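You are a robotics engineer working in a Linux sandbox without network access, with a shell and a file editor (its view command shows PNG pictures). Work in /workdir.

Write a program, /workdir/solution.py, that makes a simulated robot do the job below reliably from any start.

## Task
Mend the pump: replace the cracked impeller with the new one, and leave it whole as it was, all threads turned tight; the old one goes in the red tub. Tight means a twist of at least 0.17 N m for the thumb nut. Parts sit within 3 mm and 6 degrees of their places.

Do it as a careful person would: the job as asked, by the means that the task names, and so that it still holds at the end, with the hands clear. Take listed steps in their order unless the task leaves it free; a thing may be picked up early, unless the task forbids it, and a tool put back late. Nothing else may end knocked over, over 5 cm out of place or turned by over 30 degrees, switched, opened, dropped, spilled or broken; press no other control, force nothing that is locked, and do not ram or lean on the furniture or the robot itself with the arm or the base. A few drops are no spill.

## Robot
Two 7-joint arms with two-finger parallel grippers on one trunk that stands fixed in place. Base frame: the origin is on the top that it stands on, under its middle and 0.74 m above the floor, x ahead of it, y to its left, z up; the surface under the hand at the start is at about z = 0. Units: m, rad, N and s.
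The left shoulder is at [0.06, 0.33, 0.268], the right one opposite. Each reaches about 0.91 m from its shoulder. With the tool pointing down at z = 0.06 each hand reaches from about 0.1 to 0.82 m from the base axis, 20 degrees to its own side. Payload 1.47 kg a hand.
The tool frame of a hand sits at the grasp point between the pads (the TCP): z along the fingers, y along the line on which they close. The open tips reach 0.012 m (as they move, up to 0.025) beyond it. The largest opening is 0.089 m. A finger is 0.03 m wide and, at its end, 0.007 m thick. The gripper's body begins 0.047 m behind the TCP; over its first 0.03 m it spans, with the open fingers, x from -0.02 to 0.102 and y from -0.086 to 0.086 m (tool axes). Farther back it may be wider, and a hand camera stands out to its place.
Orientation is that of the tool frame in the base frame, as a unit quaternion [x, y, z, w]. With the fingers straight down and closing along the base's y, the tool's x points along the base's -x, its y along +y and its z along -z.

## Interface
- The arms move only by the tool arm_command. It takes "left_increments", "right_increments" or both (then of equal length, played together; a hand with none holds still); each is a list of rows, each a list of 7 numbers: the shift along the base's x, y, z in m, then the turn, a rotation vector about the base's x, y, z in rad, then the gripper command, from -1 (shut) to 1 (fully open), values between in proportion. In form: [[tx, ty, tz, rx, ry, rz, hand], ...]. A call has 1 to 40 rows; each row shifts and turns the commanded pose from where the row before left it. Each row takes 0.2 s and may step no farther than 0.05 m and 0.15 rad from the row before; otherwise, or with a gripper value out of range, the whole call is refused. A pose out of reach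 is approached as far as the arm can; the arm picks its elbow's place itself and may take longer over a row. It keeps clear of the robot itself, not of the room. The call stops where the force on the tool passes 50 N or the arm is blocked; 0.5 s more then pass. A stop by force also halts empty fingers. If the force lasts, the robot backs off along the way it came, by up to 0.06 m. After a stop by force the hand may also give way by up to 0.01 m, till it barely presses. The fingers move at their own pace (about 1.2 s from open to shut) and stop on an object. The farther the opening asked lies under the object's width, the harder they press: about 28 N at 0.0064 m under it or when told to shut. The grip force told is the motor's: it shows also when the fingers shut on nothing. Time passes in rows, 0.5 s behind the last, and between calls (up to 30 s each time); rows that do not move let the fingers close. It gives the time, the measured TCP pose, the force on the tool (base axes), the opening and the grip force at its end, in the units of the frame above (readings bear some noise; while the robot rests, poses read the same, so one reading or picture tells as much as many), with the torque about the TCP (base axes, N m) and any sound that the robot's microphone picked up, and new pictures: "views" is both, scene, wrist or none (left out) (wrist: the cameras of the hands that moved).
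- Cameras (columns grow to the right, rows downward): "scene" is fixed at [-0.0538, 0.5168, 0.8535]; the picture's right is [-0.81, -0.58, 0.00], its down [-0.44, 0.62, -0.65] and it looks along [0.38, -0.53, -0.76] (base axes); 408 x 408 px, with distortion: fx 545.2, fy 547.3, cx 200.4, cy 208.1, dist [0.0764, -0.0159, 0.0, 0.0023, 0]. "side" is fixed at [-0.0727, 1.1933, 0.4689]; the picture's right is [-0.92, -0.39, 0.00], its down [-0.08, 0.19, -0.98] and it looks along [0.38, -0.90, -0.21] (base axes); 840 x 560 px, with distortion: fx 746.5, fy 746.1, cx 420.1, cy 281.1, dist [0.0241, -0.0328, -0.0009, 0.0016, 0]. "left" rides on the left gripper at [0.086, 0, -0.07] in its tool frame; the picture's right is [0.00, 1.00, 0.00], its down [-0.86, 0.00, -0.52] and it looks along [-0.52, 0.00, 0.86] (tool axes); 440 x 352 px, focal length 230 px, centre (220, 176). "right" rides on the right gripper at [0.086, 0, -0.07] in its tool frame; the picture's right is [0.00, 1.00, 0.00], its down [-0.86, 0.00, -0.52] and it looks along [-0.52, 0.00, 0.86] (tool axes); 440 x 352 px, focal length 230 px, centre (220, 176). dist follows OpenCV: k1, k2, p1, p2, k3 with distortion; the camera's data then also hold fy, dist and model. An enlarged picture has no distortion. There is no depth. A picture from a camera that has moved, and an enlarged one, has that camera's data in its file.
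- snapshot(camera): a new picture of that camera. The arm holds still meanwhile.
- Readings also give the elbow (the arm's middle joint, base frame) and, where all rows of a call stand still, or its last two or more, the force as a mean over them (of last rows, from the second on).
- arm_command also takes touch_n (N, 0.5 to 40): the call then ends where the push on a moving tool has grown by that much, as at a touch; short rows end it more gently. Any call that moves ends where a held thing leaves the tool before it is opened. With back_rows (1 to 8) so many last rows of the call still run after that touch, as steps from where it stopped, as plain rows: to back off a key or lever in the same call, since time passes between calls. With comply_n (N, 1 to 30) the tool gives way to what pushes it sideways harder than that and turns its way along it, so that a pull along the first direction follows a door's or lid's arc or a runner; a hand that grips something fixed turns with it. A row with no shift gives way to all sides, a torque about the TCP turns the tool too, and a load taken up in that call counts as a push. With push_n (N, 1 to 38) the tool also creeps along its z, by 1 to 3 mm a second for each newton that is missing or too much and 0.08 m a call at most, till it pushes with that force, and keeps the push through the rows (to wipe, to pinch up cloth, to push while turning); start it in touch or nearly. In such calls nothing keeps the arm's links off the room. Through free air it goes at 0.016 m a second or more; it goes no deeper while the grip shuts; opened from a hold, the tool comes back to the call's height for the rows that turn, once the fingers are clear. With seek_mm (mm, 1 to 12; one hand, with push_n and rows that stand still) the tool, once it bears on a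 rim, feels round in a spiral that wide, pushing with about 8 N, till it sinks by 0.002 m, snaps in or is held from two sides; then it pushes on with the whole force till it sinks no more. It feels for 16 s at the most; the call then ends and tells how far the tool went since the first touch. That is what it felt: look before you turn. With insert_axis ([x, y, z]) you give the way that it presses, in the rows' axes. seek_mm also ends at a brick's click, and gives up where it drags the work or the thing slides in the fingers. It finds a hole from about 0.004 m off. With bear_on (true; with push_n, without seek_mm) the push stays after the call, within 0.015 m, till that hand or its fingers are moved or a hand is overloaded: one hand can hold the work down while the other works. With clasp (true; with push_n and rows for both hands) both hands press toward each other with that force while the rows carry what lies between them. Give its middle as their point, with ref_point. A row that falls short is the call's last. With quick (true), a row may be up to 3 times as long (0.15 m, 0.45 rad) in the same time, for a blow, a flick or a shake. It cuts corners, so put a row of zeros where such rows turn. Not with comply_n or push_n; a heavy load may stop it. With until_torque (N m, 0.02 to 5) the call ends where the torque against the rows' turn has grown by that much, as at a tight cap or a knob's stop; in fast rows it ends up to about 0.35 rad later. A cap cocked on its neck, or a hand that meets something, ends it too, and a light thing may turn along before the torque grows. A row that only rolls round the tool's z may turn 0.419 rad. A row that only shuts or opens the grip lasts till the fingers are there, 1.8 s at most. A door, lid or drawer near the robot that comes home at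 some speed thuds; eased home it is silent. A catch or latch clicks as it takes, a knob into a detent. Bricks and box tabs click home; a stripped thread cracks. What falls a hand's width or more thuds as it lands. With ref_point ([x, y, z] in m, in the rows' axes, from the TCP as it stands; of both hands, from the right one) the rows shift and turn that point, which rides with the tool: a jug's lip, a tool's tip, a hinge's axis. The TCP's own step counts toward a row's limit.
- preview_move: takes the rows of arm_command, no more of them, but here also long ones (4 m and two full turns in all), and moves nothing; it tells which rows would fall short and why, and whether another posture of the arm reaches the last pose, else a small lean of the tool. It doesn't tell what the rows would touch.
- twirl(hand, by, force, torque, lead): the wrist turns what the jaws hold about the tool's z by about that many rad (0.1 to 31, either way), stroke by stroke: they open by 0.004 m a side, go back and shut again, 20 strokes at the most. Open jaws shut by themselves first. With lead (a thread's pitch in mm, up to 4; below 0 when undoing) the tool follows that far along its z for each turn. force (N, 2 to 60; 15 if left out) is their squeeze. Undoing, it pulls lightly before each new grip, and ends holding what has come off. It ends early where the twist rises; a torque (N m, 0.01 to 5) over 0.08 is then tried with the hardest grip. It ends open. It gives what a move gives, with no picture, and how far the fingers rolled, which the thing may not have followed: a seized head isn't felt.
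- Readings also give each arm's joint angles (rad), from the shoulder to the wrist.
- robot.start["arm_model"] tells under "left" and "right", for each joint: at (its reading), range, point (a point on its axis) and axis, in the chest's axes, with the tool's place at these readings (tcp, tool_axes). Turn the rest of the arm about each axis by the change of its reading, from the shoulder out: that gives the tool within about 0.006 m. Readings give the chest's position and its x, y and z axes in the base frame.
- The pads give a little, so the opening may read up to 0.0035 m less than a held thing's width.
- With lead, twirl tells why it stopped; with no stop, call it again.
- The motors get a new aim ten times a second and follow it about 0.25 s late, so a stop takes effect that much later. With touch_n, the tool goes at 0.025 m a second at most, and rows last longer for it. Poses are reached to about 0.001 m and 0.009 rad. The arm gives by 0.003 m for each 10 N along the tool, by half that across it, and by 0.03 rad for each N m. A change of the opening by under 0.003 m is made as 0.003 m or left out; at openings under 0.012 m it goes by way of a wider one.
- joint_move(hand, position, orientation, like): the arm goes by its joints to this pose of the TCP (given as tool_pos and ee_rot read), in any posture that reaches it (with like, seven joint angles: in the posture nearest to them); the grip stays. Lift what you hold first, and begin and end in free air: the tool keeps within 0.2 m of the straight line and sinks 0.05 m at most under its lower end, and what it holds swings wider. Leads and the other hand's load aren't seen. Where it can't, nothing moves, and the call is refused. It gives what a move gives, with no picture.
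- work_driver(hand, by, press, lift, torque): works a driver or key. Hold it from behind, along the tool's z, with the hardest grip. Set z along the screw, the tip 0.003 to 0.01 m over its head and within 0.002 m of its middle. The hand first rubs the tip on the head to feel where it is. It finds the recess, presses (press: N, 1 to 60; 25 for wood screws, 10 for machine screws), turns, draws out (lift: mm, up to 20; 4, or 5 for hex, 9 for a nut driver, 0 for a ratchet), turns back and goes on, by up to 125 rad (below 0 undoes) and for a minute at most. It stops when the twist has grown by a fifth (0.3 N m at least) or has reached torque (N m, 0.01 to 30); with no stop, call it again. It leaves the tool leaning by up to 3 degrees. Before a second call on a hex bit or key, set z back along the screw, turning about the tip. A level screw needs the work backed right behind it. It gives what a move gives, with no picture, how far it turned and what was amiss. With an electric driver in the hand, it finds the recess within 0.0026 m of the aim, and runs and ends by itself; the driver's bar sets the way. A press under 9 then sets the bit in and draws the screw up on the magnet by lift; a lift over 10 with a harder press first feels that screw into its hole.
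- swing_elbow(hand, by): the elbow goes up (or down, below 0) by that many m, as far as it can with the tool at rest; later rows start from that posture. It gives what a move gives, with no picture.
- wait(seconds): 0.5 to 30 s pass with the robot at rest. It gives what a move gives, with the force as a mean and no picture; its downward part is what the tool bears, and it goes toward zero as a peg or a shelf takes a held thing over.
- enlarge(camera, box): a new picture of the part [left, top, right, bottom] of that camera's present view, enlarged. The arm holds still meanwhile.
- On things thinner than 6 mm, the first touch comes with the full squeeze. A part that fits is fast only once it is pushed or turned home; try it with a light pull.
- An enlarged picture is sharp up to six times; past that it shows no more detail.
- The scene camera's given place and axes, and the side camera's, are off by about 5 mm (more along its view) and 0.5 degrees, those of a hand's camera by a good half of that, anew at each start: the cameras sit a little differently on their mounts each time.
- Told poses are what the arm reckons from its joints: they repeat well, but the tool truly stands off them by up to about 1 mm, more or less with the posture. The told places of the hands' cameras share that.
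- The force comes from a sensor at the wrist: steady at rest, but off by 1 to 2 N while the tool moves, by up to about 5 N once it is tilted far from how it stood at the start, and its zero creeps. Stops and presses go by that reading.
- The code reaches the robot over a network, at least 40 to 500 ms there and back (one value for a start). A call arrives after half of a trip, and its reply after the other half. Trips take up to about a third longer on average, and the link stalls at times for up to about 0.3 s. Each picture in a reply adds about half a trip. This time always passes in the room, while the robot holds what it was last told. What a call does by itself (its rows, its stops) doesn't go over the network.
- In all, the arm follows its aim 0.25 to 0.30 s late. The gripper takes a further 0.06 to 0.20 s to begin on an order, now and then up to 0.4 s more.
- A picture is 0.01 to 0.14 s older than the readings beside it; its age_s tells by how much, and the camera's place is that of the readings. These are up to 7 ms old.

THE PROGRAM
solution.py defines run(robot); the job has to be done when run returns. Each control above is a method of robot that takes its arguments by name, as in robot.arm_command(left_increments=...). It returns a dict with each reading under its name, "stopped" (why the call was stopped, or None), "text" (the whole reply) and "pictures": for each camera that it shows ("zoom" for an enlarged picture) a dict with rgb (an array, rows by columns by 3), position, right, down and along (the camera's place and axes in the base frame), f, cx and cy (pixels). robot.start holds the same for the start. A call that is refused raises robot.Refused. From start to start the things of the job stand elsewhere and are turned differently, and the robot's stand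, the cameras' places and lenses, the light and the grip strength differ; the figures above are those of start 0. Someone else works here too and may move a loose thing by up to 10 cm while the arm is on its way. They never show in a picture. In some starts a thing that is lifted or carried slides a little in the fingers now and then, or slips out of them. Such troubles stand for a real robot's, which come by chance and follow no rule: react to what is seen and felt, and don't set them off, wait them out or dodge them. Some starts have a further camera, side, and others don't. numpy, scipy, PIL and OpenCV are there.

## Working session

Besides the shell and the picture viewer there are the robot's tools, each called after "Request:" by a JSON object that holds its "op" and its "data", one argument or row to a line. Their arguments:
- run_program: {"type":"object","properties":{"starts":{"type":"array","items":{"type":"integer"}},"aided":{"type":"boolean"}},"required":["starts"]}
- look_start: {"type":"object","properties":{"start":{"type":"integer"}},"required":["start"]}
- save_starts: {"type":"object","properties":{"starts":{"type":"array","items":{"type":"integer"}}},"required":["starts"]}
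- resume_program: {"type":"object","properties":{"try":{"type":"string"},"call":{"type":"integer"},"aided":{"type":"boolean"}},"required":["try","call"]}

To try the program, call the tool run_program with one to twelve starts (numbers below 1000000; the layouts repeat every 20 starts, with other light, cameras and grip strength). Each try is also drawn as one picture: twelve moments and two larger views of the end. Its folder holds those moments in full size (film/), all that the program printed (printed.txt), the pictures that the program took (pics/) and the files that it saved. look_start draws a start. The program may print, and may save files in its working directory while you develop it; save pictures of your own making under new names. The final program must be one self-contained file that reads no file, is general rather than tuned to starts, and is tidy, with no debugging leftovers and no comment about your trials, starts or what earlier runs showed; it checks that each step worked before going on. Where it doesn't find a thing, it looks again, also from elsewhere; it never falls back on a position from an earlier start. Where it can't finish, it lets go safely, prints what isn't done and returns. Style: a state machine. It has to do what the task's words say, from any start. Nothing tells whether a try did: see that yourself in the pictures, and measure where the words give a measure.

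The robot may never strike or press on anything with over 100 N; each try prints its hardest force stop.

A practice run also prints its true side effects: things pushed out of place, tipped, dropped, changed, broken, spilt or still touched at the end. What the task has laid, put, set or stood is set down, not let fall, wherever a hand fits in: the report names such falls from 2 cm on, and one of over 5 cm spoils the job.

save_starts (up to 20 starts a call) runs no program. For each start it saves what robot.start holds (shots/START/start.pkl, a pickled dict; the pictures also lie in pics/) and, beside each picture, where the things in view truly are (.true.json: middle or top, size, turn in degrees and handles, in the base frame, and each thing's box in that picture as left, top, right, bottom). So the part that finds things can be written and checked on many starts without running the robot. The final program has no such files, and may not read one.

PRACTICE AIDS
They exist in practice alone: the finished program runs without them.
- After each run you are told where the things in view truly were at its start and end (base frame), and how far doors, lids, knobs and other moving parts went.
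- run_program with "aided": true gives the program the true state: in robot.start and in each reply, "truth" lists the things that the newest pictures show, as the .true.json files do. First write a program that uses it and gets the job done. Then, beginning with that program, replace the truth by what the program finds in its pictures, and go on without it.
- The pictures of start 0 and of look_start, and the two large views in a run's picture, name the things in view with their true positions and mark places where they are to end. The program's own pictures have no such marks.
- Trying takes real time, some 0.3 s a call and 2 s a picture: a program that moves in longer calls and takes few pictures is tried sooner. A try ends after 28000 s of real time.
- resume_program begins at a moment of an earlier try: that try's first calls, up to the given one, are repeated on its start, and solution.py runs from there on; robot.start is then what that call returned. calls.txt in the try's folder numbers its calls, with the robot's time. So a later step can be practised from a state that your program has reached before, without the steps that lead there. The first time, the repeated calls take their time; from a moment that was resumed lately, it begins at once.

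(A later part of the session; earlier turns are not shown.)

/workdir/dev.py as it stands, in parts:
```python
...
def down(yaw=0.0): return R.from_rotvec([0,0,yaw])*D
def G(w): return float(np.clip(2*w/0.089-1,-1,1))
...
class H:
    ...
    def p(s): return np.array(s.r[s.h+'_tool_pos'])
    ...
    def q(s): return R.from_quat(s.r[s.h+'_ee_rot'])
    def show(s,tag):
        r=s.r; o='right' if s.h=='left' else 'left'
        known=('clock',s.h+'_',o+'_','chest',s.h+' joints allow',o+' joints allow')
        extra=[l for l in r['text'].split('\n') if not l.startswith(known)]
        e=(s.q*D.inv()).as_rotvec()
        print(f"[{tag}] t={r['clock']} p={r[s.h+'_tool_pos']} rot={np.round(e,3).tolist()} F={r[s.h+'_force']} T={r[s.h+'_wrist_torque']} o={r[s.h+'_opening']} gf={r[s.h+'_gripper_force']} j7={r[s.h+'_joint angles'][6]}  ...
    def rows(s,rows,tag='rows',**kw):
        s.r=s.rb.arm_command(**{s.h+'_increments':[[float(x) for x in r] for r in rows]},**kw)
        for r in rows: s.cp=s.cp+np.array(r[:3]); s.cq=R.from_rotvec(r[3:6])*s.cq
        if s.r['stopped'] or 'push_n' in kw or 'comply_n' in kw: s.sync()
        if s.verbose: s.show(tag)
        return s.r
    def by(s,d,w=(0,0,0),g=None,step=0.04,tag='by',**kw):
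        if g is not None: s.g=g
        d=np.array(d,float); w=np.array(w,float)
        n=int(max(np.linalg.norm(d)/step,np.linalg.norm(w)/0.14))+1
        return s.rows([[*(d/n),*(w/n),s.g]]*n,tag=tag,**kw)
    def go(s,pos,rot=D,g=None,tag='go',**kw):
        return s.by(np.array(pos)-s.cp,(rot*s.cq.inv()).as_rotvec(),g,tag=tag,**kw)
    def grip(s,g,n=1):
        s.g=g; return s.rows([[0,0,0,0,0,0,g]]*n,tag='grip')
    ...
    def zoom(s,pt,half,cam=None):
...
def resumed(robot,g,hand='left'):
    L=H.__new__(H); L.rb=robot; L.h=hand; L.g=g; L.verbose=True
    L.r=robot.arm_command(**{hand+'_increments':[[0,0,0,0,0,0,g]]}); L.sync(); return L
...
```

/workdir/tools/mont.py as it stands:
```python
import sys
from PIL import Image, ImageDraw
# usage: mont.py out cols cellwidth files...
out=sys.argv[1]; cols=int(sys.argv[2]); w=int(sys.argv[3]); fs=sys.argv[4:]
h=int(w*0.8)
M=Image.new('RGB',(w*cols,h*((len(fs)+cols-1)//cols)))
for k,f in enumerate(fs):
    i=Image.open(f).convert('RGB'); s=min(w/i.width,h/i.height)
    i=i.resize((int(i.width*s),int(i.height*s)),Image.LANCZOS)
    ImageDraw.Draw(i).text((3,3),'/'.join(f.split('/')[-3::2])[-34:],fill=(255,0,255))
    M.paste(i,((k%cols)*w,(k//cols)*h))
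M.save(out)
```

View /workdir/start0/pics/000_side.png

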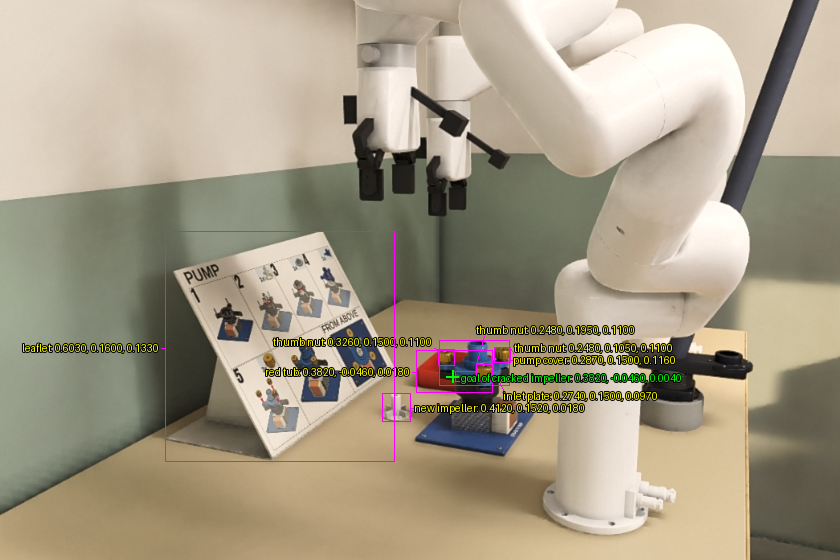

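```bash
cd /workdir && ls w pics | head -80; ls runs/013_start2/pics | tail -20; ls runs/016_start2/pics runs/017_start11/pics runs/014_start11/pics | tail -50; sed -n 215,250p runs/013_start11/log.txt | cut -c1-330
```

```text
pics:

w:
__pycache__
col.py
t_survey.py
v0.py
v1.py
wrap.py
195_right.json
195_right.png
197_right.json
197_right.png
199_right.json
199_right.png
202_right.json
202_right.png
204_right.json
204_right.png
206_right.json
206_right.png
208_right.json
208_right.png
210_right.json
210_right.png
213_right.json
213_right.png
215_right.json
215_right.png
211_zoom.json
211_zoom.png
213_side.json
213_side.png
214_zoom.json
214_zoom.png
217_side.json
217_side.png
218_zoom.json
218_zoom.png
219_zoom.json
219_zoom.png

runs/016_start2/pics:
208_right.json
208_right.png
239_right.json
239_right.png
254_right.json
254_right.png
285_right.json
285_right.png
311_right.json
311_right.png

runs/017_start11/pics:
206_zoom.json
206_zoom.png
210_zoom.json
210_zoom.png
214_zoom.json
214_zoom.png
219_zoom.json
219_zoom.png
225_zoom.json
225_zoom.png
232_zoom.json
232_zoom.png
238_zoom.json
238_zoom.png
244_zoom.json
244_zoom.png
251_zoom.json
251_zoom.png
257_zoom.json
257_zoom.png
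264_zoom.json
264_zoom.png
270_zoom.json
270_zoom.png
STATE LIFT_OUT cover #154 t=310
  #155 r t=311 n=4 d=[0.0, 0.0, 135.0],0.00 p=[0.1654, -0.0009, 0.2046] yaw=1.932 F=[0.2, 0.4, 0.2] Tz=0.01 o=0.0344 gf=0.1 j3=1.014 j7=1.848 
  #156 r t=318 n=29 d=[158.7, 48.8, 0.0],3.83 p=[0.3243, 0.0483, 0.2052] yaw=-0.524 F=[-0.4, 0.3, 0.4] Tz=0.02 o=0.0464 gf=0.0 j3=0.677 j7=-1.658 
  #157 r t=318 n=1 d=[0.0, 0.0, -23.0],0.00 p=[0.3237, 0.0493, 0.1824] yaw=-0.526 F=[-0.4, 1.0, 0.7] Tz=0.02 o=0.0464 gf=0.1 j3=0.681 j7=-1.634 
  #158 enlarge [96, 87, 344, 285]
     T new impeller [0.437, 0.076, 0.018] y-179 t0; inlet plate [0.324, 0.05, 0.097] y-90 t0; pump cover [0.337, 0.05, 0.116] y-90 t0; thumb nut [0.166, 0.095, 0.009] y6 t0; thumb nut [0.284, 0.21, 0.009] y-2 t0; thumb nut [0.165, 0.001, 0.009] y99 t0; cracked impeller [0.324, 0.05, 0.088] y-90 t0; red tub [0.366, -0.183, 0.018]
     fit COVER [0.3231 0.0489 0.139 ] d=[-0.6  0.1] s=0.64
     marks COVER d=[-1.  -0.4] turn=0.003 was=0.000 s=0.37
  #159 r t=319 n=1 d=[-0.6, 0.1, 0.0],0.00 p=[0.323, 0.0482, 0.1818] yaw=-0.526 F=[-0.3, 0.7, 0.2] Tz=0.02 o=0.0464 gf=0.1 j3=0.681 j7=-1.635 
  #160 r t=320 n=1 d=[0.1, 0.5, 0.1],0.00 p=[0.3233, 0.0493, 0.1818] yaw=-0.526 F=[-0.3, 0.3, 0.4] Tz=0.02 o=0.0464 gf=0.0 j3=0.681 j7=-1.632 
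  #161 r t=322 n=8 d=[0.0, 0.0, -40.0],0.00 p=[0.3227, 0.0495, 0.1421] yaw=-0.526 F=[-0.3, 0.3, 0.5] Tz=0.02 o=0.0464 gf=0.1 j3=0.675 j7=-1.585 
  #162 enlarge [157, 201, 282, 301]
     T new impeller [0.437, 0.076, 0.018] y-179 t0; inlet plate [0.324, 0.05, 0.097] y-90 t0; pump cover [0.337, 0.05, 0.116] y-90 t0; thumb nut [0.166, 0.095, 0.009] y6 t0; thumb nut [0.284, 0.21, 0.009] y-2 t0; thumb nut [0.165, 0.001, 0.009] y99 t0; cracked impeller [0.324, 0.05, 0.088] y-90 t0; red tub [0.366, -0.183, 0.018]
     fit COVER [0.3236 0.0489 0.139 ] d=[0.5 0. ] s=0.57
  #163 r t=323 n=1 d=[0.5, 0.0, 0.0],0.00 p=[0.324, 0.0491, 0.1417] yaw=-0.526 F=[0.2, 0.4, 0.5] Tz=0.02 o=0.0464 gf=0.0 j3=0.674 j7=-1.587 
  #164 r t=324 n=1 d=[-0.3, -0.2, 0.2],0.00 p=[0.3238, 0.0492, 0.1417] yaw=-0.526 F=[0.1, 0.3, 0.5] Tz=0.02 o=0.0464 gf=0.1 j3=0.674 j7=-1.587 
  #165 r t=325 n=1 d=[-0.2, -0.2, 0.2],0.00 p=[0.3238, 0.0492, 0.1417] yaw=-0.526 F=[0.1, 0.2, 0.5] Tz=0.02 o=0.0464 gf=0.0 j3=0.674 j7=-1.587 
  #166 r t=326 n=1 d=[-0.2, -0.2, 0.2],0.00 p=[0.3226, 0.0483, 0.1428] yaw=-0.526 F=[0.1, 0.6, 0.4] Tz=0.02 o=0.0464 gf=0.1 j3=0.675 j7=-1.588 
  #167 r t=327 n=1 d=[0.7, 0.4, -0.6],0.00 p=[0.3239, 0.0489, 0.1415] yaw=-0.526 F=[0.1, 0.2, 0.1] Tz=0.02 o=0.0464 gf=0.1 j3=0.674 j7=-1.587 
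  #168 r t=328 n=2 d=[0.0, 0.0, 0.0],0.00 p=[0.3239, 0.0489, 0.1415] yaw=-0.526 F=[0.1, 0.2, 0.2] Tz=0.03 o=0.0288 gf=27.3 j3=0.674 j7=-1.587 
  #169 r t=330 n=8 d=[0.0, 0.0, 30.0],0.00 p=[0.3233, 0.0491, 0.1721] yaw=-0.526 F=[0.2, 0.5, -0.6] Tz=0.01 o=0.0288 gf=27.7 j3=0.679 j7=-1.623 
  #170 r t=331 n=1 d=[0.0, 0.0, 33.0],0.00 p=[0.3242, 0.0491, 0.2054] yaw=-0.526 F=[-0.2, 0.5, -0.4] Tz=0.02 o=0.0288 gf=28.3 j3=0.674 j7=-1.653 
STATE SET_ASIDE cover #170 t=331
  #171 r t=333 n=6 d=[-123.6, -158.9, 0.0],-0.00 p=[0.1997, -0.11, 0.2039] yaw=-0.528 F=[0.3, 0.4, 0.4] Tz=0.02 o=0.0288 gf=27.8 j3=0.463 j7=-1.95 
  #172 r t=334 n=3 d=[0.0, 0.0, -101.0],0.00 p=[0.1994, -0.1098, 0.1038] yaw=-0.526 F=[-0.2, 0.5, -0.4] Tz=0.02 o=0.0288 gf=28.1 j3=0.599 j7=-1.953 
  #173 r t=337 n=9 d=[0.0, 0.0, -43.0],0.00 p=[0.2003, -0.1099, 0.061] yaw=-0.526 F=[0.3, 0.2, -0.4] Tz=0.02 o=0.0288 gf=28.0 j3=0.66 j7=-1.946 
  #174 r t=338 n=12 d=[0.0, 0.0, -24.0],0.00 p=[0.2006, -0.1096, 0.0576] yaw=-0.526 F=[-0.1, 0.4, 0.4] Tz=0.02 o=0.0288 gf=27.3 j3=0.665 j7=-1.944 stopped in row 4 (right hand): touch; 
  #175 r t=340 n=4 d=[0.0, 0.0, 40.0],0.00 p=[0.1998, -0.1099, 0.0976] yaw=-0.526 F=[0.0, 0.3, 0.3] Tz=0.02 o=0.046 gf=0.0 j3=0.592 j7=-1.946 
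STATE LIFT_OUT inlet plate #175 t=340
  #176 r t=341 n=3 d=[0.0, 0.0, 107.4],0.00 p=[0.2001, -0.1105, 0.2056] yaw=-0.526 F=[0.0, 1.2, 0.4] Tz=0.03 o=0.046 gf=0.2 j3=0.452 j7=-1.943 
  #177 r t=344 n=6 d=[123.7, 158.8, 0.0],0.26 p=[0.3235, 0.0484, 0.2052] yaw=-0.263 F=[0.0, 0.6, 0.4] Tz=0.02 o=0.046 gf=0.0 j3=0.618 j7=-1.916 
  #178 r t=345 n=2 d=[0.0, 0.0, -43.0],0.00 p=[0.3242, 0.0485, 0.1625] yaw=-0.265 F=[0.2, 0.5, 0.6] Tz=0.03 o=0.046 gf=0.1 j3=0.618 j7=-1.878 
  #179 enlarge [169, 148, 271, 230]
     T new impeller [0.437, 0.076, 0.018] y-179 t0; inlet plate [0.201, -0.109, 0.013] y-90 t0; pump cover [0.213, -0.11, 0.032] y-90 t0; thumb nut [0.166, 0.095, 0.009] y6 t0; thumb nut [0.284, 0.21, 0.009] y-2 t0; thumb nut [0.165, 0.001, 0.009] y99 t0; cracked impeller [0.324, 0.05, 0.088] y-90 t0; red tub [0.366, -0.183, 0.0
     fit PLATE [0.3204 0.0442 0.109 ] d=[-3.3 -4.6] s=0.12
SAY LIFT_OUT: the inlet plate is not seen where it should be
```

```bash
cd /workdir && ls runs/014_start11/pics runs/015_start11/pics | grep png | tr '\n' ' '; python tools/mont.py /tmp/m.png 3 500 runs/013_start11/pics/158_zoom.png runs/013_start11/pics/179_zoom.png runs/017_start11/pics/206_zoom.png $(ls runs/014_start11/pics/*zoom.png | head -3) 2>&1 | tail -1; ls runs/013_start11/pics | head -30 | tr '\n' ' '
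```

```text
204_side.png 205_zoom.png 207_side.png 208_zoom.png 210_side.png 211_zoom.png 213_side.png 214_zoom.png 217_side.png 218_zoom.png 219_zoom.png 219_right.png 250_right.png 265_right.png 294_right.png 320_right.png FileNotFoundError: [Errno 2] No such file or directory: 'runs/013_start11/pics/158_zoom.png'
000_left.json 000_left.png 000_right.json 000_right.png 000_scene.json 000_scene.png 000_side.json 000_side.png 005_right.json 005_right.png 007_right.json 007_right.png 010_right.json 010_right.png 014_zoom.json 014_zoom.png 017_zoom.json 017_zoom.png 019_zoom.json 019_zoom.png 023_zoom.json 023_zoom.png 027_zoom.json 027_zoom.png 031_zoom.json 031_zoom.png 089_zoom.json 089_zoom.png 093_zoom.json 093_zoom.png 
```

```bash
cd /workdir && ls runs/013_start11/pics | grep zoom.png | tr '\n' ' '; python tools/mont.py /tmp/m.png 3 560 $(ls runs/014_start11/pics/*zoom.png | head -6) 2>&1 | tail -1
```

```text
014_zoom.png 017_zoom.png 019_zoom.png 023_zoom.png 027_zoom.png 031_zoom.png 089_zoom.png 093_zoom.png 141_zoom.png 145_zoom.png 191_zoom.png 195_zoom.png 213_zoom.png 217_zoom.png 221_zoom.png 226_zoom.png 230_zoom.png 234_zoom.png 238_zoom.png 242_zoom.png 246_zoom.png 251_zoom.png 255_zoom.png 259_zoom.png 263_zoom.png 267_zoom.png 271_zoom.png 276_zoom.png 280_zoom.png 284_zoom.png 288_zoom.png 292_zoom.png 296_zoom.png 301_zoom.png 305_zoom.png 309_zoom.png 313_zoom.png 317_zoom.png 321_zoom.png 326_zoom.png 330_zoom.png 334_zoom.png 338_zoom.png 
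```

View /tmp/m.png

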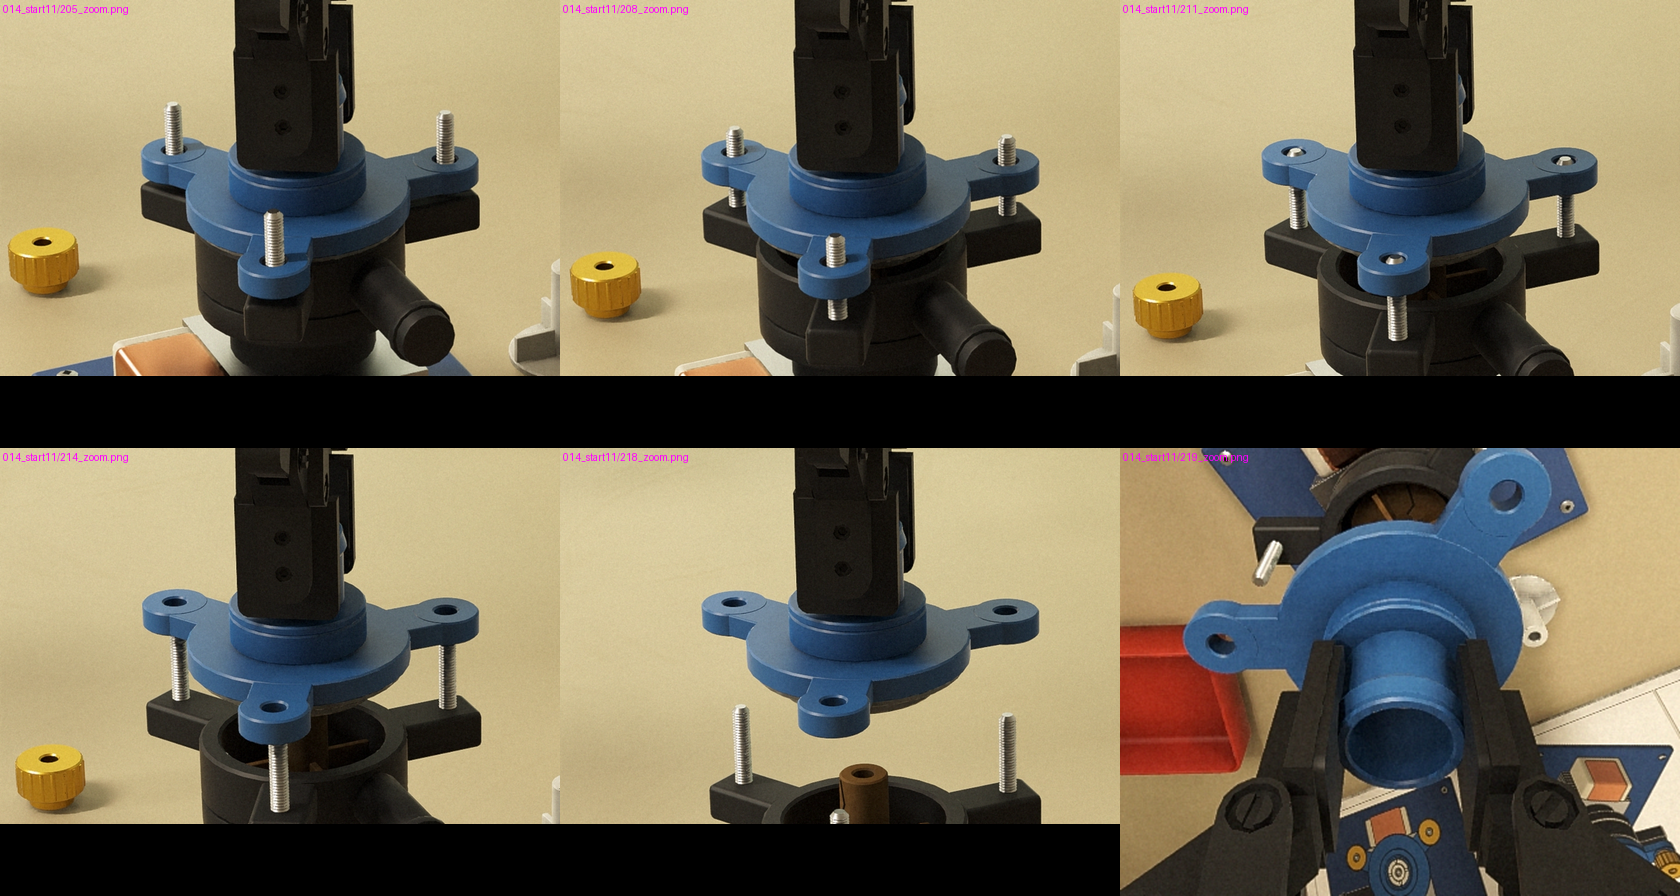

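```bash
cd /workdir && grep -n "STATE LIFT_OUT cover" -A26 runs/013_start1/log.txt runs/013_start2/log.txt | grep "gf=2[0-9]\|gf=3[0-9]" | head -8 | cut -c1-200; head -3 runs/013_start11/calls.txt; sed -n 166,170p runs/013_start11/calls.txt | cut -c1-200; grep -n "^20[0-4]" runs/013_start11/calls.txt | cut -c1-160; cat runs/017_start11/printed.txt
```

```text
runs/013_start1/log.txt-343-  #278 r t=517 n=2 d=[0.0, 0.0, 0.0],0.00 p=[0.2254, 0.1996, 0.1416] yaw=-0.010 F=[-0.1, 0.2, 0.2] Tz=-0.01 o=0.0299 gf=27.8 j3=0.906 j7=-1.538 
runs/013_start1/log.txt-344-  #279 r t=520 n=8 d=[0.0, 0.0, 30.0],0.00 p=[0.2257, 0.1996, 0.1718] yaw=-0.010 F=[0.0, 0.0, -0.6] Tz=-0.01 o=0.0299 gf=28.1 j3=0.935 j7=-1.564 
runs/013_start1/log.txt-345-  #280 r t=520 n=1 d=[0.0, 0.0, 33.0],0.00 p=[0.2268, 0.1991, 0.2045] yaw=-0.010 F=[-0.3, 0.1, -0.8] Tz=-0.02 o=0.0299 gf=27.6 j3=0.96 j7=-1.59 
runs/013_start1/log.txt-347-  #281 r t=524 n=11 d=[234.0, -344.6, 0.0],-0.01 p=[0.4601, -0.1452, 0.2049] yaw=-0.016 F=[-0.2, 0.4, -0.6] Tz=-0.01 o=0.0299 gf=28.1 j3=0.684 j7=-2.745 
runs/013_start1/log.txt-348-  #282 r t=525 n=3 d=[0.0, 0.0, -101.0],0.00 p=[0.4601, -0.1446, 0.1037] yaw=-0.016 F=[0.0, 0.2, -0.5] Tz=-0.01 o=0.0299 gf=28.2 j3=0.677 j7=-2.609 
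runs/013_start1/log.txt-349-  #283 r t=527 n=9 d=[0.0, 0.0, -43.0],0.00 p=[0.4598, -0.1451, 0.0608] yaw=-0.016 F=[-0.2, 0.2, -0.7] Tz=-0.01 o=0.0299 gf=28.5 j3=0.693 j7=-2.492 
runs/013_start1/log.txt-350-  #284 r t=529 n=12 d=[0.0, 0.0, -24.0],0.00 p=[0.4601, -0.1452, 0.0577] yaw=-0.016 F=[0.2, 0.2, 0.5] Tz=0.0 o=0.0299 gf=27.9 j3=0.686 j7=-2.484 stopped in row 4 (right han
runs/013_start2/log.txt-220-  #155 r t=354 n=2 d=[0.0, 0.0, 0.0],0.00 p=[0.2722, 0.1, 0.1421] yaw=-0.002 F=[-0.1, 0.1, 0.2] Tz=0.0 o=0.0299 gf=27.6 j3=0.552 j7=-1.946 
1 2.4 s joint_move
2 4.5 s joint_move
3 6.6 s arm_command
166 325.8 s arm_command
167 326.6 s arm_command
168 328.2 s arm_command
169 330.4 s arm_command
170 331.1 s arm_command
200:200 363.4 s arm_command
201:201 364.2 s arm_command
202:202 365.2 s arm_command
203:203 365.3 s enlarge
204:204 366.5 s arm_command
0 [-0.1  0.3] [0.3, 0.2, 0.2] ([0.324, 0.05, 0.116], -90.0, 0)
1 [-0.2  0.3] [-0.3, -0.1, 0.3] ([0.324, 0.05, 0.116], -90.0, 0)
2 [-0.3  0.4] [-0.2, 0.4, 0.5] ([0.324, 0.05, 0.116], -90.0, 0)
3 [-0.1  0.1] [0.2, 0.4, 1.0] ([0.324, 0.05, 0.116], -90.0, 0)
4 [ 0.1 -0.3] [1.3, 2.4, 0.3] ([0.323, 0.05, 0.097], -90.0, 0)
5 [-0.7 -0.6] [1.0, 3.1, 0.6] ([0.323, 0.05, 0.097], -90.0, 0)
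6 [ 0.2 -0.3] [0.2, 0.8, 0.4] ([0.324, 0.05, 0.117], -90.0, 0)
7 [-0.4  0. ] [0.1, 0.2, 0.3] ([0.324, 0.05, 0.116], -90.0, 0)
8 [-0.5  0.5] [0.1, 0.4, 0.3] ([0.324, 0.05, 0.116], -90.0, 0)
9 [ 0.9 -1.1] [1.0, 2.9, 0.4] ([0.324, 0.049, 0.116], -90.0, 0)
10 [ 0.2 -0.7] [1.3, 3.0, 0.9] ([0.324, 0.05, 0.115], -90.0, 0)
11 [ 1.2 -1.2] [2.5, 0.7, 2.5] ([0.324, 0.05, 0.114], -90.0, 0)
```

```bash
cd /workdir && cat > solution.py <<'E'
import sys,pickle; sys.path.insert(0,'/workdir')
from dev import *
def run(robot):
    h=resumed(robot,-1,'right'); h.verbose=False
    c=h.cp.copy(); q=h.cq
    def state():
        r=h.zoom(h.p+[0,0,-0.04],0.06); T={t['name']:t for t in r['truth'] if 'centre' in t}; t=T.get('inlet plate')
        return None if t is None else (round(t['centre'][2]*1e3),round(T['pump cover']['centre'][2]*1e3),t['yaw'],t['tilt'])
    def still(n=2): h.rows([[0,0,0,0,0,0,h.g]]*n); return h.r['right_mean force']
    def reset():
        h.go([*c[:2],h.cp[2]],q); h.by([0,0,c[2]-h.cp[2]-0.004],step=0.002,touch_n=4)
        h.grip(G(0.04)); h.go(c,q); h.grip(-1,2)
    def trial(tag,fn):
        note=fn(); print(tag,note,state()); reset()
    def lift(step=0.004): h.by([0,0,c[2]+0.02-h.cp[2]],step=step)
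    def plain(step=0.004): lift(step)
    def press(d):
        h.by([0,0,-d],step=0.002); f=still(); lift(); return f
    def side(a,d):
        h.by([d*np.cos(a),d*np.sin(a),0]); f=still(); lift(0.002); return f
    def twist(a):
        h.by([0,0,0],[0,0,a]); still(); f=h.r['right_wrist_torque']; lift(); return f
    def tilt(w):
        h.by([0,0,0.002],w); f=still(); lift(); return f
    trial('plain',plain)
    trial('slow',lambda:plain(0.0006))
    trial('fast',lambda:plain(0.04))
    for d in (0.003,0.007): trial('press%g'%d,lambda:press(d))
    for a in np.arange(4)*np.pi/2: trial('side%.1f'%a,lambda:side(a,0.003))
    for a in (0.07,-0.07): trial('twist%g'%a,lambda:twist(a))
    for w in ([0.05,0,0],[0,0.05,0]): trial('tilt%s'%w,lambda:tilt(w))
    trial('plain',plain)
E
```

```text
(no output)
```

Request:
{"op": "resume_program", "data": {
  "try": "013_start11",
  "call": 168,
  "aided": true
}}

```text
start 11: the program ran to its end; ended at 480 s after 119 calls; force stops 0; side effects: hk pump cover is still touched; picture: runs/018_start11/film.png
truly, at the start (base frame, m): new impeller middle [0.437, 0.076, 0.018], turned -179.0 degrees; inlet plate middle [0.324, 0.05, 0.097], turned -90.0 degrees; pump cover middle [0.337, 0.05, 0.116], turned -90.0 degrees; thumb nut middle [0.376, 0.05, 0.11], turned -90.0 degrees; thumb nut middle [0.298, 0.095, 0.11], turned -90.0 degrees; thumb nut middle [0.298, 0.005, 0.11], turned -90.0 degrees; cracked impeller middle [0.324, 0.05, 0.088], turned -90.0 degrees; red tub top [0.366, -0.183, 0.004], turned -119.0 degrees; red tub middle [0.366, -0.183, 0.018], turned -119.0 degrees
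truly, at the end (base frame, m): new impeller middle [0.437, 0.076, 0.018], turned -179.0 degrees; inlet plate middle [0.323, 0.049, 0.096], turned -90.0 degrees; pump cover middle [0.336, 0.049, 0.116], turned -90.0 degrees; thumb nut middle [0.166, 0.095, 0.009], turned 6.0 degrees; thumb nut middle [0.284, 0.21, 0.009], turned -2.0 degrees; thumb nut middle [0.165, 0.001, 0.009], turned 99.0 degrees; cracked impeller middle [0.324, 0.05, 0.088], turned -90.0 degrees; red tub top [0.366, -0.183, 0.004], turned -119.0 degrees; red tub middle [0.366, -0.183, 0.018], turned -119.0 degrees; leaflet middle [0.637, 0.029, 0.133], turned -90.0 degrees
plain None (116, 136, -90.0, 0)
slow None (97, 136, -90.0, 0)
fast None (116, 135, -90.0, 1)
press0.003 [0.92, 0.72, 5.63] (115, 134, -90.0, 0)
press0.007 [-2.86, -2.57, 14.87] (116, 135, -90.0, 0)
side0.0 [-1.67, 2.18, 0.68] (116, 135, -90.0, 0)
side1.6 [1.36, -3.27, 2.79] (115, 135, -90.0, 1)
side3.1 [5.72, 2.84, 0.61] (116, 135, -90.0, 1)
side4.7 [2.77, 7.5, 0.23] (116, 135, -90.0, 1)
twist0.07 [-0.08, -0.03, -0.05] (116, 136, -90.0, 0)
twist-0.07 [0.22, -0.04, 0.5] (97, 137, -90.0, 0)
tilt[0.05, 0, 0] [1.92, 0.06, -0.26] (97, 135, -90.0, 0)
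tilt[0, 0.05, 0] [4.82, 2.93, -0.73] (115, 134, -90.0, 2)
plain None (116, 135, -90.0, 0)
```

```bash
cd /workdir && cat > solution.py <<'E'
import sys,pickle; sys.path.insert(0,'/workdir')
from dev import *
def run(robot):
    h=resumed(robot,-1,'right'); h.verbose=False
    c=h.cp.copy(); q=h.cq
    def state():
        r=h.zoom(h.p+[0,0,-0.04],0.06); T={t['name']:t for t in r['truth'] if 'centre' in t}; t=T.get('inlet plate')
        return None if t is None else (round(t['centre'][2]*1e3),round(T['pump cover']['centre'][2]*1e3),t['yaw'],t['tilt'])
    h.go([*c[:2],0.076],q); print('hang',state())
    robot.wait(seconds=30); print('30s',state())
    h.rows([[0,0,0.04,0,0,0,-1],[0,0,0,0,0,0,-1],[0,0,-0.04,0,0,0,-1],[0,0,0,0,0,0,-1]]*3); print('bounce',state())
    h.rows([[0.05,0,0,0,0,0,-1],[-0.05,0,0,0,0,0,-1],[0,0.05,0,0,0,0,-1],[0,-0.05,0,0,0,0,-1]]*3); print('side',state())
    h.rows([[0,0,0,0,0,0.41,-1]]*2+[[0,0,0,0,0,-0.41,-1]]*2+[[0,0,0,0,0,0.41,-1]]*2+[[0,0,0,0,0,-0.41,-1]]*2); print('roll',state())
    h.rows([[0,0,0.12,0,0,0,-1],[0,0,0,0,0,0,-1],[0,0,0,0,0,0,-1],[0,0,-0.04,0,0,0,-1],[0,0,-0.04,0,0,0,-1],[0,0,-0.04,0,0,0,-1],[0,0,0,0,0,0,-1]]*2,quick=True); print('quick',state())
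    for k in range(8):
        h.go([*c[:2],0.076],q); h.by([0,0,-0.03],step=0.002,touch_n=3); z=h.p[2]
        h.grip(G(0.046)); h.go([*c[:2],0.058],q); h.grip(-1,2)
        h.by([0,0,0.018],step=0.015 if k%2 else 0.004); print(k,z,state())
E
```

```text
(no output)
```

Request:
{"op": "resume_program", "data": {
  "try": "013_start11",
  "call": 173,
  "aided": true
}}

```text
start 11: the program ran to its end; ended at 449 s after 69 calls; force stops 0; side effects: hk pump cover is still touched; picture: runs/019_start11/film.png
truly, at the start (base frame, m): new impeller middle [0.437, 0.076, 0.018], turned -179.0 degrees; inlet plate middle [0.324, 0.05, 0.097], turned -90.0 degrees; pump cover middle [0.337, 0.05, 0.116], turned -90.0 degrees; thumb nut middle [0.376, 0.05, 0.11], turned -90.0 degrees; thumb nut middle [0.298, 0.095, 0.11], turned -90.0 degrees; thumb nut middle [0.298, 0.005, 0.11], turned -90.0 degrees; cracked impeller middle [0.324, 0.05, 0.088], turned -90.0 degrees; red tub top [0.366, -0.183, 0.004], turned -119.0 degrees; red tub middle [0.366, -0.183, 0.018], turned -119.0 degrees
truly, at the end (base frame, m): new impeller middle [0.437, 0.076, 0.018], turned -179.0 degrees; inlet plate middle [0.201, -0.111, 0.013], turned -91.0 degrees; pump cover middle [0.213, -0.113, 0.051], turned -98.0 degrees; thumb nut middle [0.166, 0.095, 0.009], turned 6.0 degrees; thumb nut middle [0.284, 0.21, 0.009], turned -2.0 degrees; thumb nut middle [0.165, 0.001, 0.009], turned 99.0 degrees; cracked impeller middle [0.324, 0.05, 0.088], turned -90.0 degrees; red tub top [0.366, -0.183, 0.004], turned -119.0 degrees; red tub middle [0.366, -0.183, 0.018], turned -119.0 degrees
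hang (31, 51, -90.0, 0)
30s (13, 51, -90.0, 0)
bounce (13, 51, -90.0, 0)
side (13, 50, -90.0, 0)
roll (13, 50, -90.0, 0)
quick (13, 51, -90.0, 0)
0 0.0738 (13, 51, -91.0, 0)
1 0.0573 (13, 50, -91.0, 0)
2 0.0584 (13, 50, -91.0, 0)
3 0.058 (13, 51, -91.0, 0)
4 0.0578 (13, 51, -91.0, 0)
5 0.0577 (13, 50, -91.0, 0)
6 0.0575 (13, 50, -91.0, 0)
7 0.0576 (13, 51, -91.0, 0)
```

```bash
cd /workdir && cat > solution.py <<'E'
import sys,pickle; sys.path.insert(0,'/workdir')
from dev import *
def run(robot):
    h=resumed(robot,-1,'right'); h.verbose=False
    c=h.cp.copy(); q=h.cq
    def state():
        r=h.zoom(h.p+[0,0,-0.04],0.06); T={t['name']:t for t in r['truth'] if 'centre' in t}; t=T.get('inlet plate')
        return (round(t['centre'][2]*1e3),t['tilt'],round(T['pump cover']['centre'][2]*1e3))
    def reset():
        h.go([*c[:2],h.cp[2]],q); h.by([0,0,c[2]-h.cp[2]-0.004],step=0.002,touch_n=4)
        h.grip(G(0.04)); h.go(c,q); h.grip(-1,2)
    for k in range(3):
        h.by([0,0,0.02],step=0.004); out=[]
        for i in range(12):
            s=state(); out.append(s)
            if s[0]<99: break
            robot.wait(seconds=4)
        print(out); reset()
E
```

```text
(no output)
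```

Request:
{"op": "resume_program", "data": {
  "try": "013_start11",
  "call": 168,
  "aided": true
}}

```text
start 11: the program ran to its end; ended at 521 s after 91 calls; force stops 0; side effects: hk pump cover is still touched; picture: runs/020_start11/film.png
truly, at the start (base frame, m): new impeller middle [0.437, 0.076, 0.018], turned -179.0 degrees; inlet plate middle [0.324, 0.05, 0.097], turned -90.0 degrees; pump cover middle [0.337, 0.05, 0.116], turned -90.0 degrees; thumb nut middle [0.376, 0.05, 0.11], turned -90.0 degrees; thumb nut middle [0.298, 0.095, 0.11], turned -90.0 degrees; thumb nut middle [0.298, 0.005, 0.11], turned -90.0 degrees; cracked impeller middle [0.324, 0.05, 0.088], turned -90.0 degrees; red tub top [0.366, -0.183, 0.004], turned -119.0 degrees; red tub middle [0.366, -0.183, 0.018], turned -119.0 degrees
truly, at the end (base frame, m): new impeller middle [0.437, 0.076, 0.018], turned -179.0 degrees; inlet plate middle [0.324, 0.049, 0.102], turned -89.0 degrees; pump cover middle [0.337, 0.049, 0.12], turned -90.0 degrees; thumb nut middle [0.166, 0.095, 0.009], turned 6.0 degrees; thumb nut middle [0.284, 0.21, 0.009], turned -2.0 degrees; thumb nut middle [0.165, 0.001, 0.009], turned 99.0 degrees; red tub top [0.366, -0.183, 0.004], turned -119.0 degrees; red tub middle [0.366, -0.183, 0.018], turned -119.0 degrees; leaflet middle [0.637, 0.029, 0.133], turned -90.0 degrees
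[(116, 0, 136), (116, 0, 135), (116, 0, 135), (100, 7, 135), (100, 7, 135), (100, 7, 135), (100, 7, 135), (100, 7, 135), (100, 7, 135), (100, 7, 135), (100, 7, 135), (100, 7, 135)]
[(114, 0, 134), (115, 0, 134), (115, 0, 134), (114, 0, 134), (114, 0, 134), (114, 0, 134), (114, 0, 134), (114, 0, 134), (114, 0, 134), (114, 0, 134), (114, 0, 134), (114, 0, 134)]
[(115, 0, 135), (113, 5, 136), (113, 5, 136), (113, 5, 136), (113, 5, 136), (113, 5, 136), (100, 6, 136), (100, 6, 136), (100, 6, 136), (100, 6, 136), (100, 6, 136), (100, 6, 136)]
```

```bash
cd /workdir && tail -1 runs/019_start11/calls.txt && cat > solution.py <<'E'
import sys,pickle; sys.path.insert(0,'/workdir')
from dev import *
def run(robot):
    h=resumed(robot,-1,'right'); h.verbose=False
    c=h.cp.copy(); q=h.cq
    h.go([*c[:2],0.1],q)
    h.go([c[0]+0.0,c[1]-0.08,0.085],down(-1.57)); h.zoom([0.201,-0.111,0.012],0.04)
    h.go([c[0]+0.0,c[1]-0.08,0.3],down(-1.57))
    h.go([0.33,0.05,0.35],down(0))
    h.go([0.33,0.08,0.35],R.from_rotvec([1.4,0,0.0])*down(0)); h.show('x')
    p=h.p+h.q.apply([0,0,0.035])
    h.zoom(p,0.055,'side'); h.zoom(p,0.055,'scene')
    h.go([0.33,0.08,0.35],R.from_rotvec([0,0,0.35])*R.from_rotvec([1.7,0,0.0])*down(0)); p=h.p+h.q.apply([0,0,0.035])
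    h.zoom(p,0.055,'side'); h.zoom(p,0.055,'scene')
E
```

```text
242 449.0 s enlarge
```

Request:
{"op": "resume_program", "data": {
  "try": "019_start11",
  "call": 242,
  "aided": true
}}

```text
start 11: the program ran to its end; ended at 464 s after 16 calls; force stops 0; side effects: hk pump cover is still touched; picture: runs/021_start11/film.png
truly, at the start (base frame, m): new impeller middle [0.437, 0.076, 0.018], turned -179.0 degrees; inlet plate middle [0.324, 0.05, 0.097], turned -90.0 degrees; pump cover middle [0.337, 0.05, 0.116], turned -90.0 degrees; thumb nut middle [0.376, 0.05, 0.11], turned -90.0 degrees; thumb nut middle [0.298, 0.095, 0.11], turned -90.0 degrees; thumb nut middle [0.298, 0.005, 0.11], turned -90.0 degrees; cracked impeller middle [0.324, 0.05, 0.088], turned -90.0 degrees; red tub top [0.366, -0.183, 0.004], turned -119.0 degrees; red tub middle [0.366, -0.183, 0.018], turned -119.0 degrees
truly, at the end (base frame, m): new impeller middle [0.437, 0.076, 0.018], turned -179.0 degrees; inlet plate middle [0.201, -0.111, 0.013], turned -91.0 degrees; pump cover middle [0.334, 0.107, 0.359], turned 38.0 degrees; thumb nut middle [0.166, 0.095, 0.009], turned 6.0 degrees; thumb nut middle [0.284, 0.21, 0.009], turned -2.0 degrees; thumb nut middle [0.165, 0.001, 0.009], turned 99.0 degrees; cracked impeller middle [0.324, 0.05, 0.088], turned -90.0 degrees; red tub top [0.366, -0.183, 0.004], turned -119.0 degrees; leaflet middle [0.637, 0.029, 0.133], turned -90.0 degrees; red tub middle [0.366, -0.183, 0.018], turned -119.0 degrees
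[x] t=461.2 p=[0.3297, 0.079, 0.3502] rot=[1.402, -0.002, 0.009] F=[-3.0, 4.6, -4.9] T=[0.51, -0.09, -0.43] o=0.0275 gf=28.1 j7=-3.075 st=
```

```bash
cd /workdir && python tools/mont.py /tmp/m.png 3 600 $(ls runs/021_start11/pics/*zoom.png | tail -5) 2>&1 | tail -1
```

```text
(no output)
```

View /tmp/m.png

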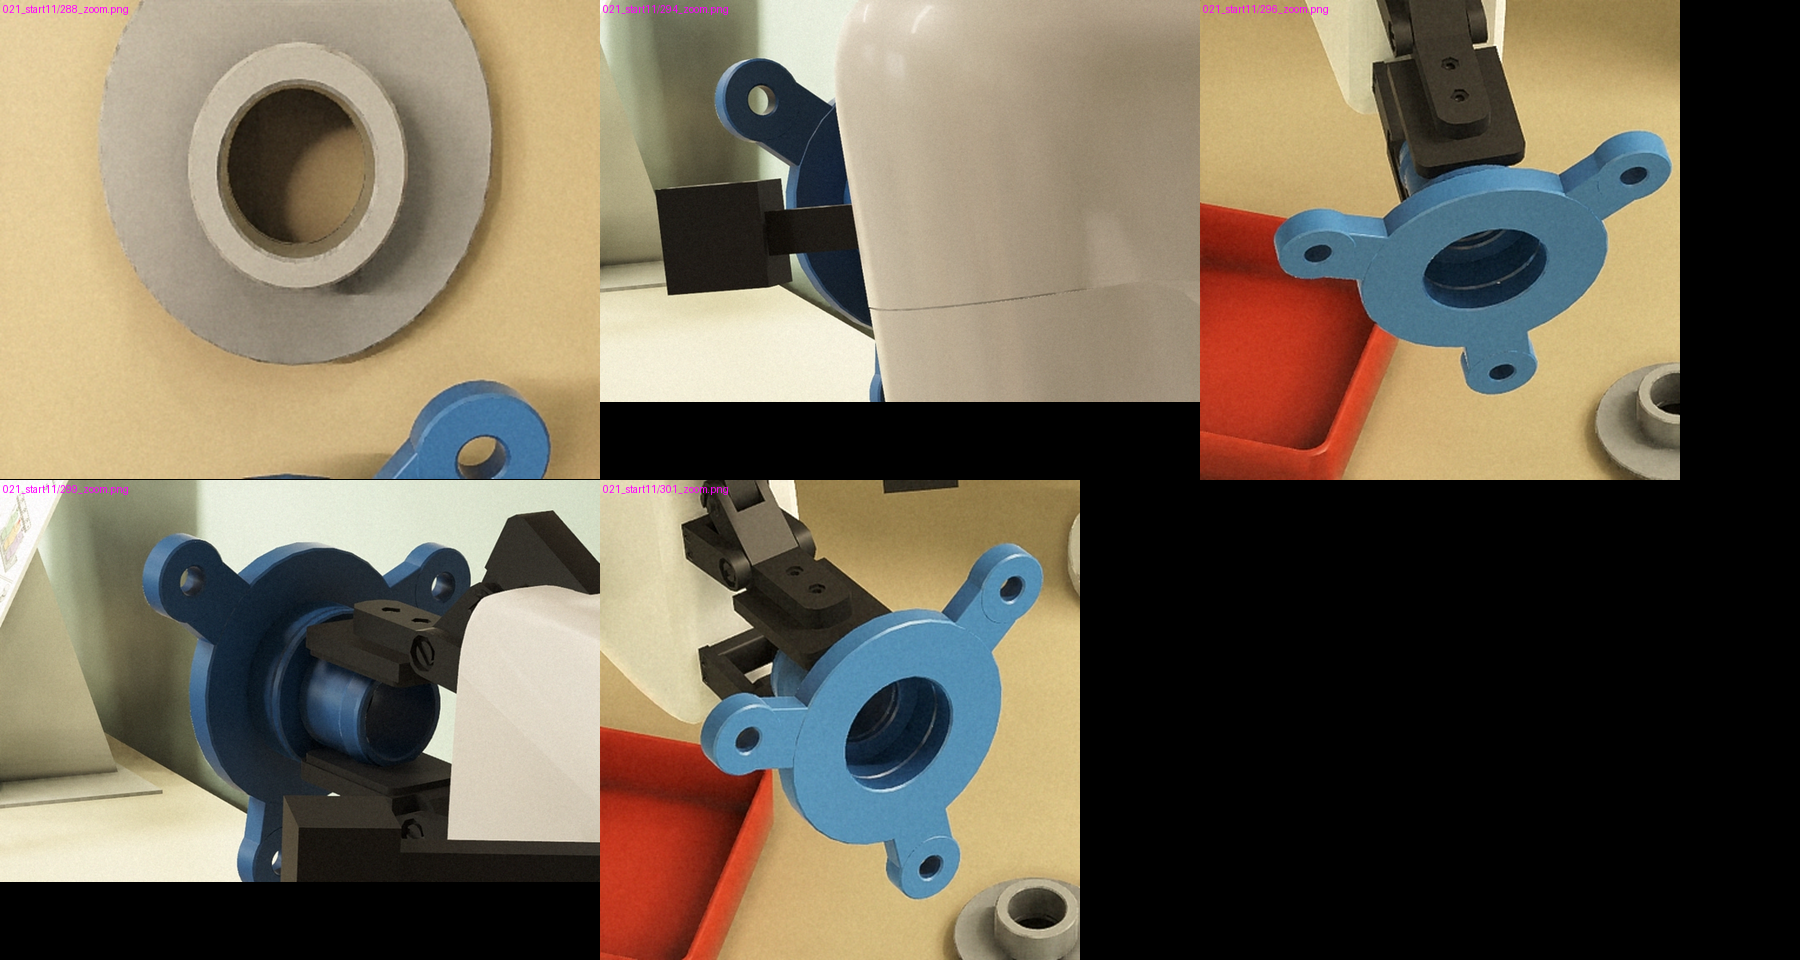

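```bash
cd /workdir && cat > solution.py <<'E'
import sys,pickle; sys.path.insert(0,'/workdir')
from dev import *
def run(robot):
    h=resumed(robot,-1,'right'); h.verbose=False
    c=h.cp.copy(); q=h.cq
    def state():
        r=h.zoom(h.p+[0,0,-0.04],0.06); T={t['name']:t for t in r['truth'] if 'centre' in t}; t=T.get('inlet plate')
        return '%d/%d/%d'%(round(t['centre'][2]*1e3),t['tilt'],t['yaw']-T['pump cover']['yaw'])
    def reset():
        h.go([*c[:2],h.cp[2]],q); h.by([0,0,c[2]-h.cp[2]-0.004],step=0.002,touch_n=4)
        h.grip(G(0.04)); h.go(c,q); h.grip(-1,2)
    def lift(step=0.004,z=0.014): h.by([0,0,c[2]+z-h.cp[2]],step=step)
    def plain(): lift()
    def slow(): lift(0.0006)
    def creep(): lift(0.0002,0.003); lift()
    def rattle(*ways):
        rows=[]
        for w in ways:
            w=np.array(w,float); rows+=[[*w,-1],[0]*6+[-1],[*(-2*w),-1],[0]*6+[-1],[*w,-1]]
        h.rows(rows)
    def twist(): lift(0.001,0.0025); rattle(*[[0,0,0,0,0,0.06]]*4); lift()
    def side(): lift(0.001,0.0025); rattle(*[[0.003,0,0,0,0,0],[0,0.003,0,0,0,0]]*2); lift()
    def rock(): lift(0.001,0.0025); rattle(*[[0,0.0027,0,-0.06,0,0],[0.0027,0,0,0,0.06,0]]*2); lift()
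    def tap(): h.rows([[0,0,0.003,0,0,0,-1],[0]*6+[-1],[0,0,-0.004,0,0,0,-1],[0,0,0.001,0,0,0,-1]]*3); h.cp=c.copy(); lift()
    res={}
    for k in range(4):
        for fn in (plain,slow,creep,twist,side,rock,tap):
            fn(); res.setdefault(fn.__name__,[]).append(state()); reset()
    for k,v in res.items(): print(k,*v)
E
```

```text
(no output)
```

Request:
{"op": "resume_program", "data": {
  "try": "013_start11",
  "call": 168,
  "aided": true
}}

```text
start 11: the program ran to its end; ended at 673 s after 229 calls; force stops 0; side effects: hk pump cover is still touched; picture: runs/022_start11/film.png
truly, at the start (base frame, m): new impeller middle [0.437, 0.076, 0.018], turned -179.0 degrees; inlet plate middle [0.324, 0.05, 0.097], turned -90.0 degrees; pump cover middle [0.337, 0.05, 0.116], turned -90.0 degrees; thumb nut middle [0.376, 0.05, 0.11], turned -90.0 degrees; thumb nut middle [0.298, 0.095, 0.11], turned -90.0 degrees; thumb nut middle [0.298, 0.005, 0.11], turned -90.0 degrees; cracked impeller middle [0.324, 0.05, 0.088], turned -90.0 degrees; red tub top [0.366, -0.183, 0.004], turned -119.0 degrees; red tub middle [0.366, -0.183, 0.018], turned -119.0 degrees
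truly, at the end (base frame, m): new impeller middle [0.437, 0.076, 0.018], turned -179.0 degrees; inlet plate middle [0.324, 0.05, 0.096], turned -90.0 degrees; pump cover middle [0.336, 0.049, 0.116], turned -90.0 degrees; thumb nut middle [0.166, 0.095, 0.009], turned 6.0 degrees; thumb nut middle [0.284, 0.21, 0.009], turned -2.0 degrees; thumb nut middle [0.165, 0.001, 0.009], turned 99.0 degrees; red tub top [0.366, -0.183, 0.004], turned -119.0 degrees; red tub middle [0.366, -0.183, 0.018], turned -119.0 degrees; leaflet middle [0.637, 0.029, 0.133], turned -90.0 degrees
plain 110/0/0 110/0/0 108/1/0 110/0/0
slow 97/0/0 111/0/0 109/0/0 110/0/0
creep 110/0/0 110/0/0 110/1/0 110/0/0
twist 109/2/0 108/2/0 110/1/0 109/1/0
side 109/2/0 110/1/0 110/0/0 110/0/0
rock 108/2/0 109/1/0 110/0/0 108/1/0
tap 111/0/0 110/0/0 111/0/0 110/0/0
```

```bash
cd /workdir && cat > solution.py <<'E'
import sys,pickle; sys.path.insert(0,'/workdir')
from dev import *
def run(robot):
    h=resumed(robot,-1,'right'); h.verbose=False
    c=h.cp.copy(); q=h.cq
    def state():
        r=h.zoom(h.p+[0,0,-0.04],0.06); T={t['name']:t for t in r['truth'] if 'centre' in t}; t=T.get('inlet plate'); k=T['pump cover']
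        return '%d/%d/%d'%(round(t['centre'][2]*1e3),t['tilt'],t['yaw']-k['yaw']),t['centre'][2]>0.018
    out=[]
    h.go([*c[:2],0.068],q)
    for a in np.radians(np.arange(-8,34,2)):
        h.go([*c[:2],0.068],R.from_rotvec([0,0,a])*q)
        h.by([0,0,-0.016],step=0.002,touch_n=4); z=h.p[2]
        h.by([0,0,0.068-h.cp[2]],step=0.004); s,up=state(); out.append(s)
        if up:
            for i in range(4):
                robot.wait(seconds=30)
                if not state()[1]: break
            out[-1]+='(%d)'%i
    print(*out)
E
```

```text
(no output)
```

Request:
{"op": "resume_program", "data": {
  "try": "019_start11",
  "call": 242,
  "aided": true
}}

```text
start 11: the program ran to its end; ended at 541 s after 86 calls; force stops 0; side effects: hk pump cover is still touched; picture: runs/023_start11/film.png
truly, at the start (base frame, m): new impeller middle [0.437, 0.076, 0.018], turned -179.0 degrees; inlet plate middle [0.324, 0.05, 0.097], turned -90.0 degrees; pump cover middle [0.337, 0.05, 0.116], turned -90.0 degrees; thumb nut middle [0.376, 0.05, 0.11], turned -90.0 degrees; thumb nut middle [0.298, 0.095, 0.11], turned -90.0 degrees; thumb nut middle [0.298, 0.005, 0.11], turned -90.0 degrees; cracked impeller middle [0.324, 0.05, 0.088], turned -90.0 degrees; red tub top [0.366, -0.183, 0.004], turned -119.0 degrees; red tub middle [0.366, -0.183, 0.018], turned -119.0 degrees
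truly, at the end (base frame, m): new impeller middle [0.437, 0.076, 0.018], turned -179.0 degrees; inlet plate middle [0.2, -0.111, 0.013], turned -92.0 degrees; pump cover middle [0.211, -0.106, 0.042], turned -66.0 degrees; thumb nut middle [0.166, 0.095, 0.009], turned 6.0 degrees; thumb nut middle [0.284, 0.21, 0.009], turned -2.0 degrees; thumb nut middle [0.165, 0.001, 0.009], turned 99.0 degrees; cracked impeller middle [0.324, 0.05, 0.088], turned -90.0 degrees; red tub top [0.366, -0.183, 0.004], turned -119.0 degrees; red tub middle [0.366, -0.183, 0.018], turned -119.0 degrees
13/0/15 13/0/13 13/0/11 13/0/9 13/0/7 13/0/5 13/0/3 13/0/1 13/0/-2 13/0/-4 13/0/-6 13/0/-8 13/0/-10 13/0/-12 13/0/-14 13/0/-16 13/0/-18 13/0/-20 13/0/-22 13/0/-24 13/0/-26
```

```bash
cd /workdir && sed -i 's/np.arange(-8,34,2)/np.r_[np.arange(5,9,0.2),np.arange(28,31,0.25)]/' solution.py
```

```text
(no output)
```

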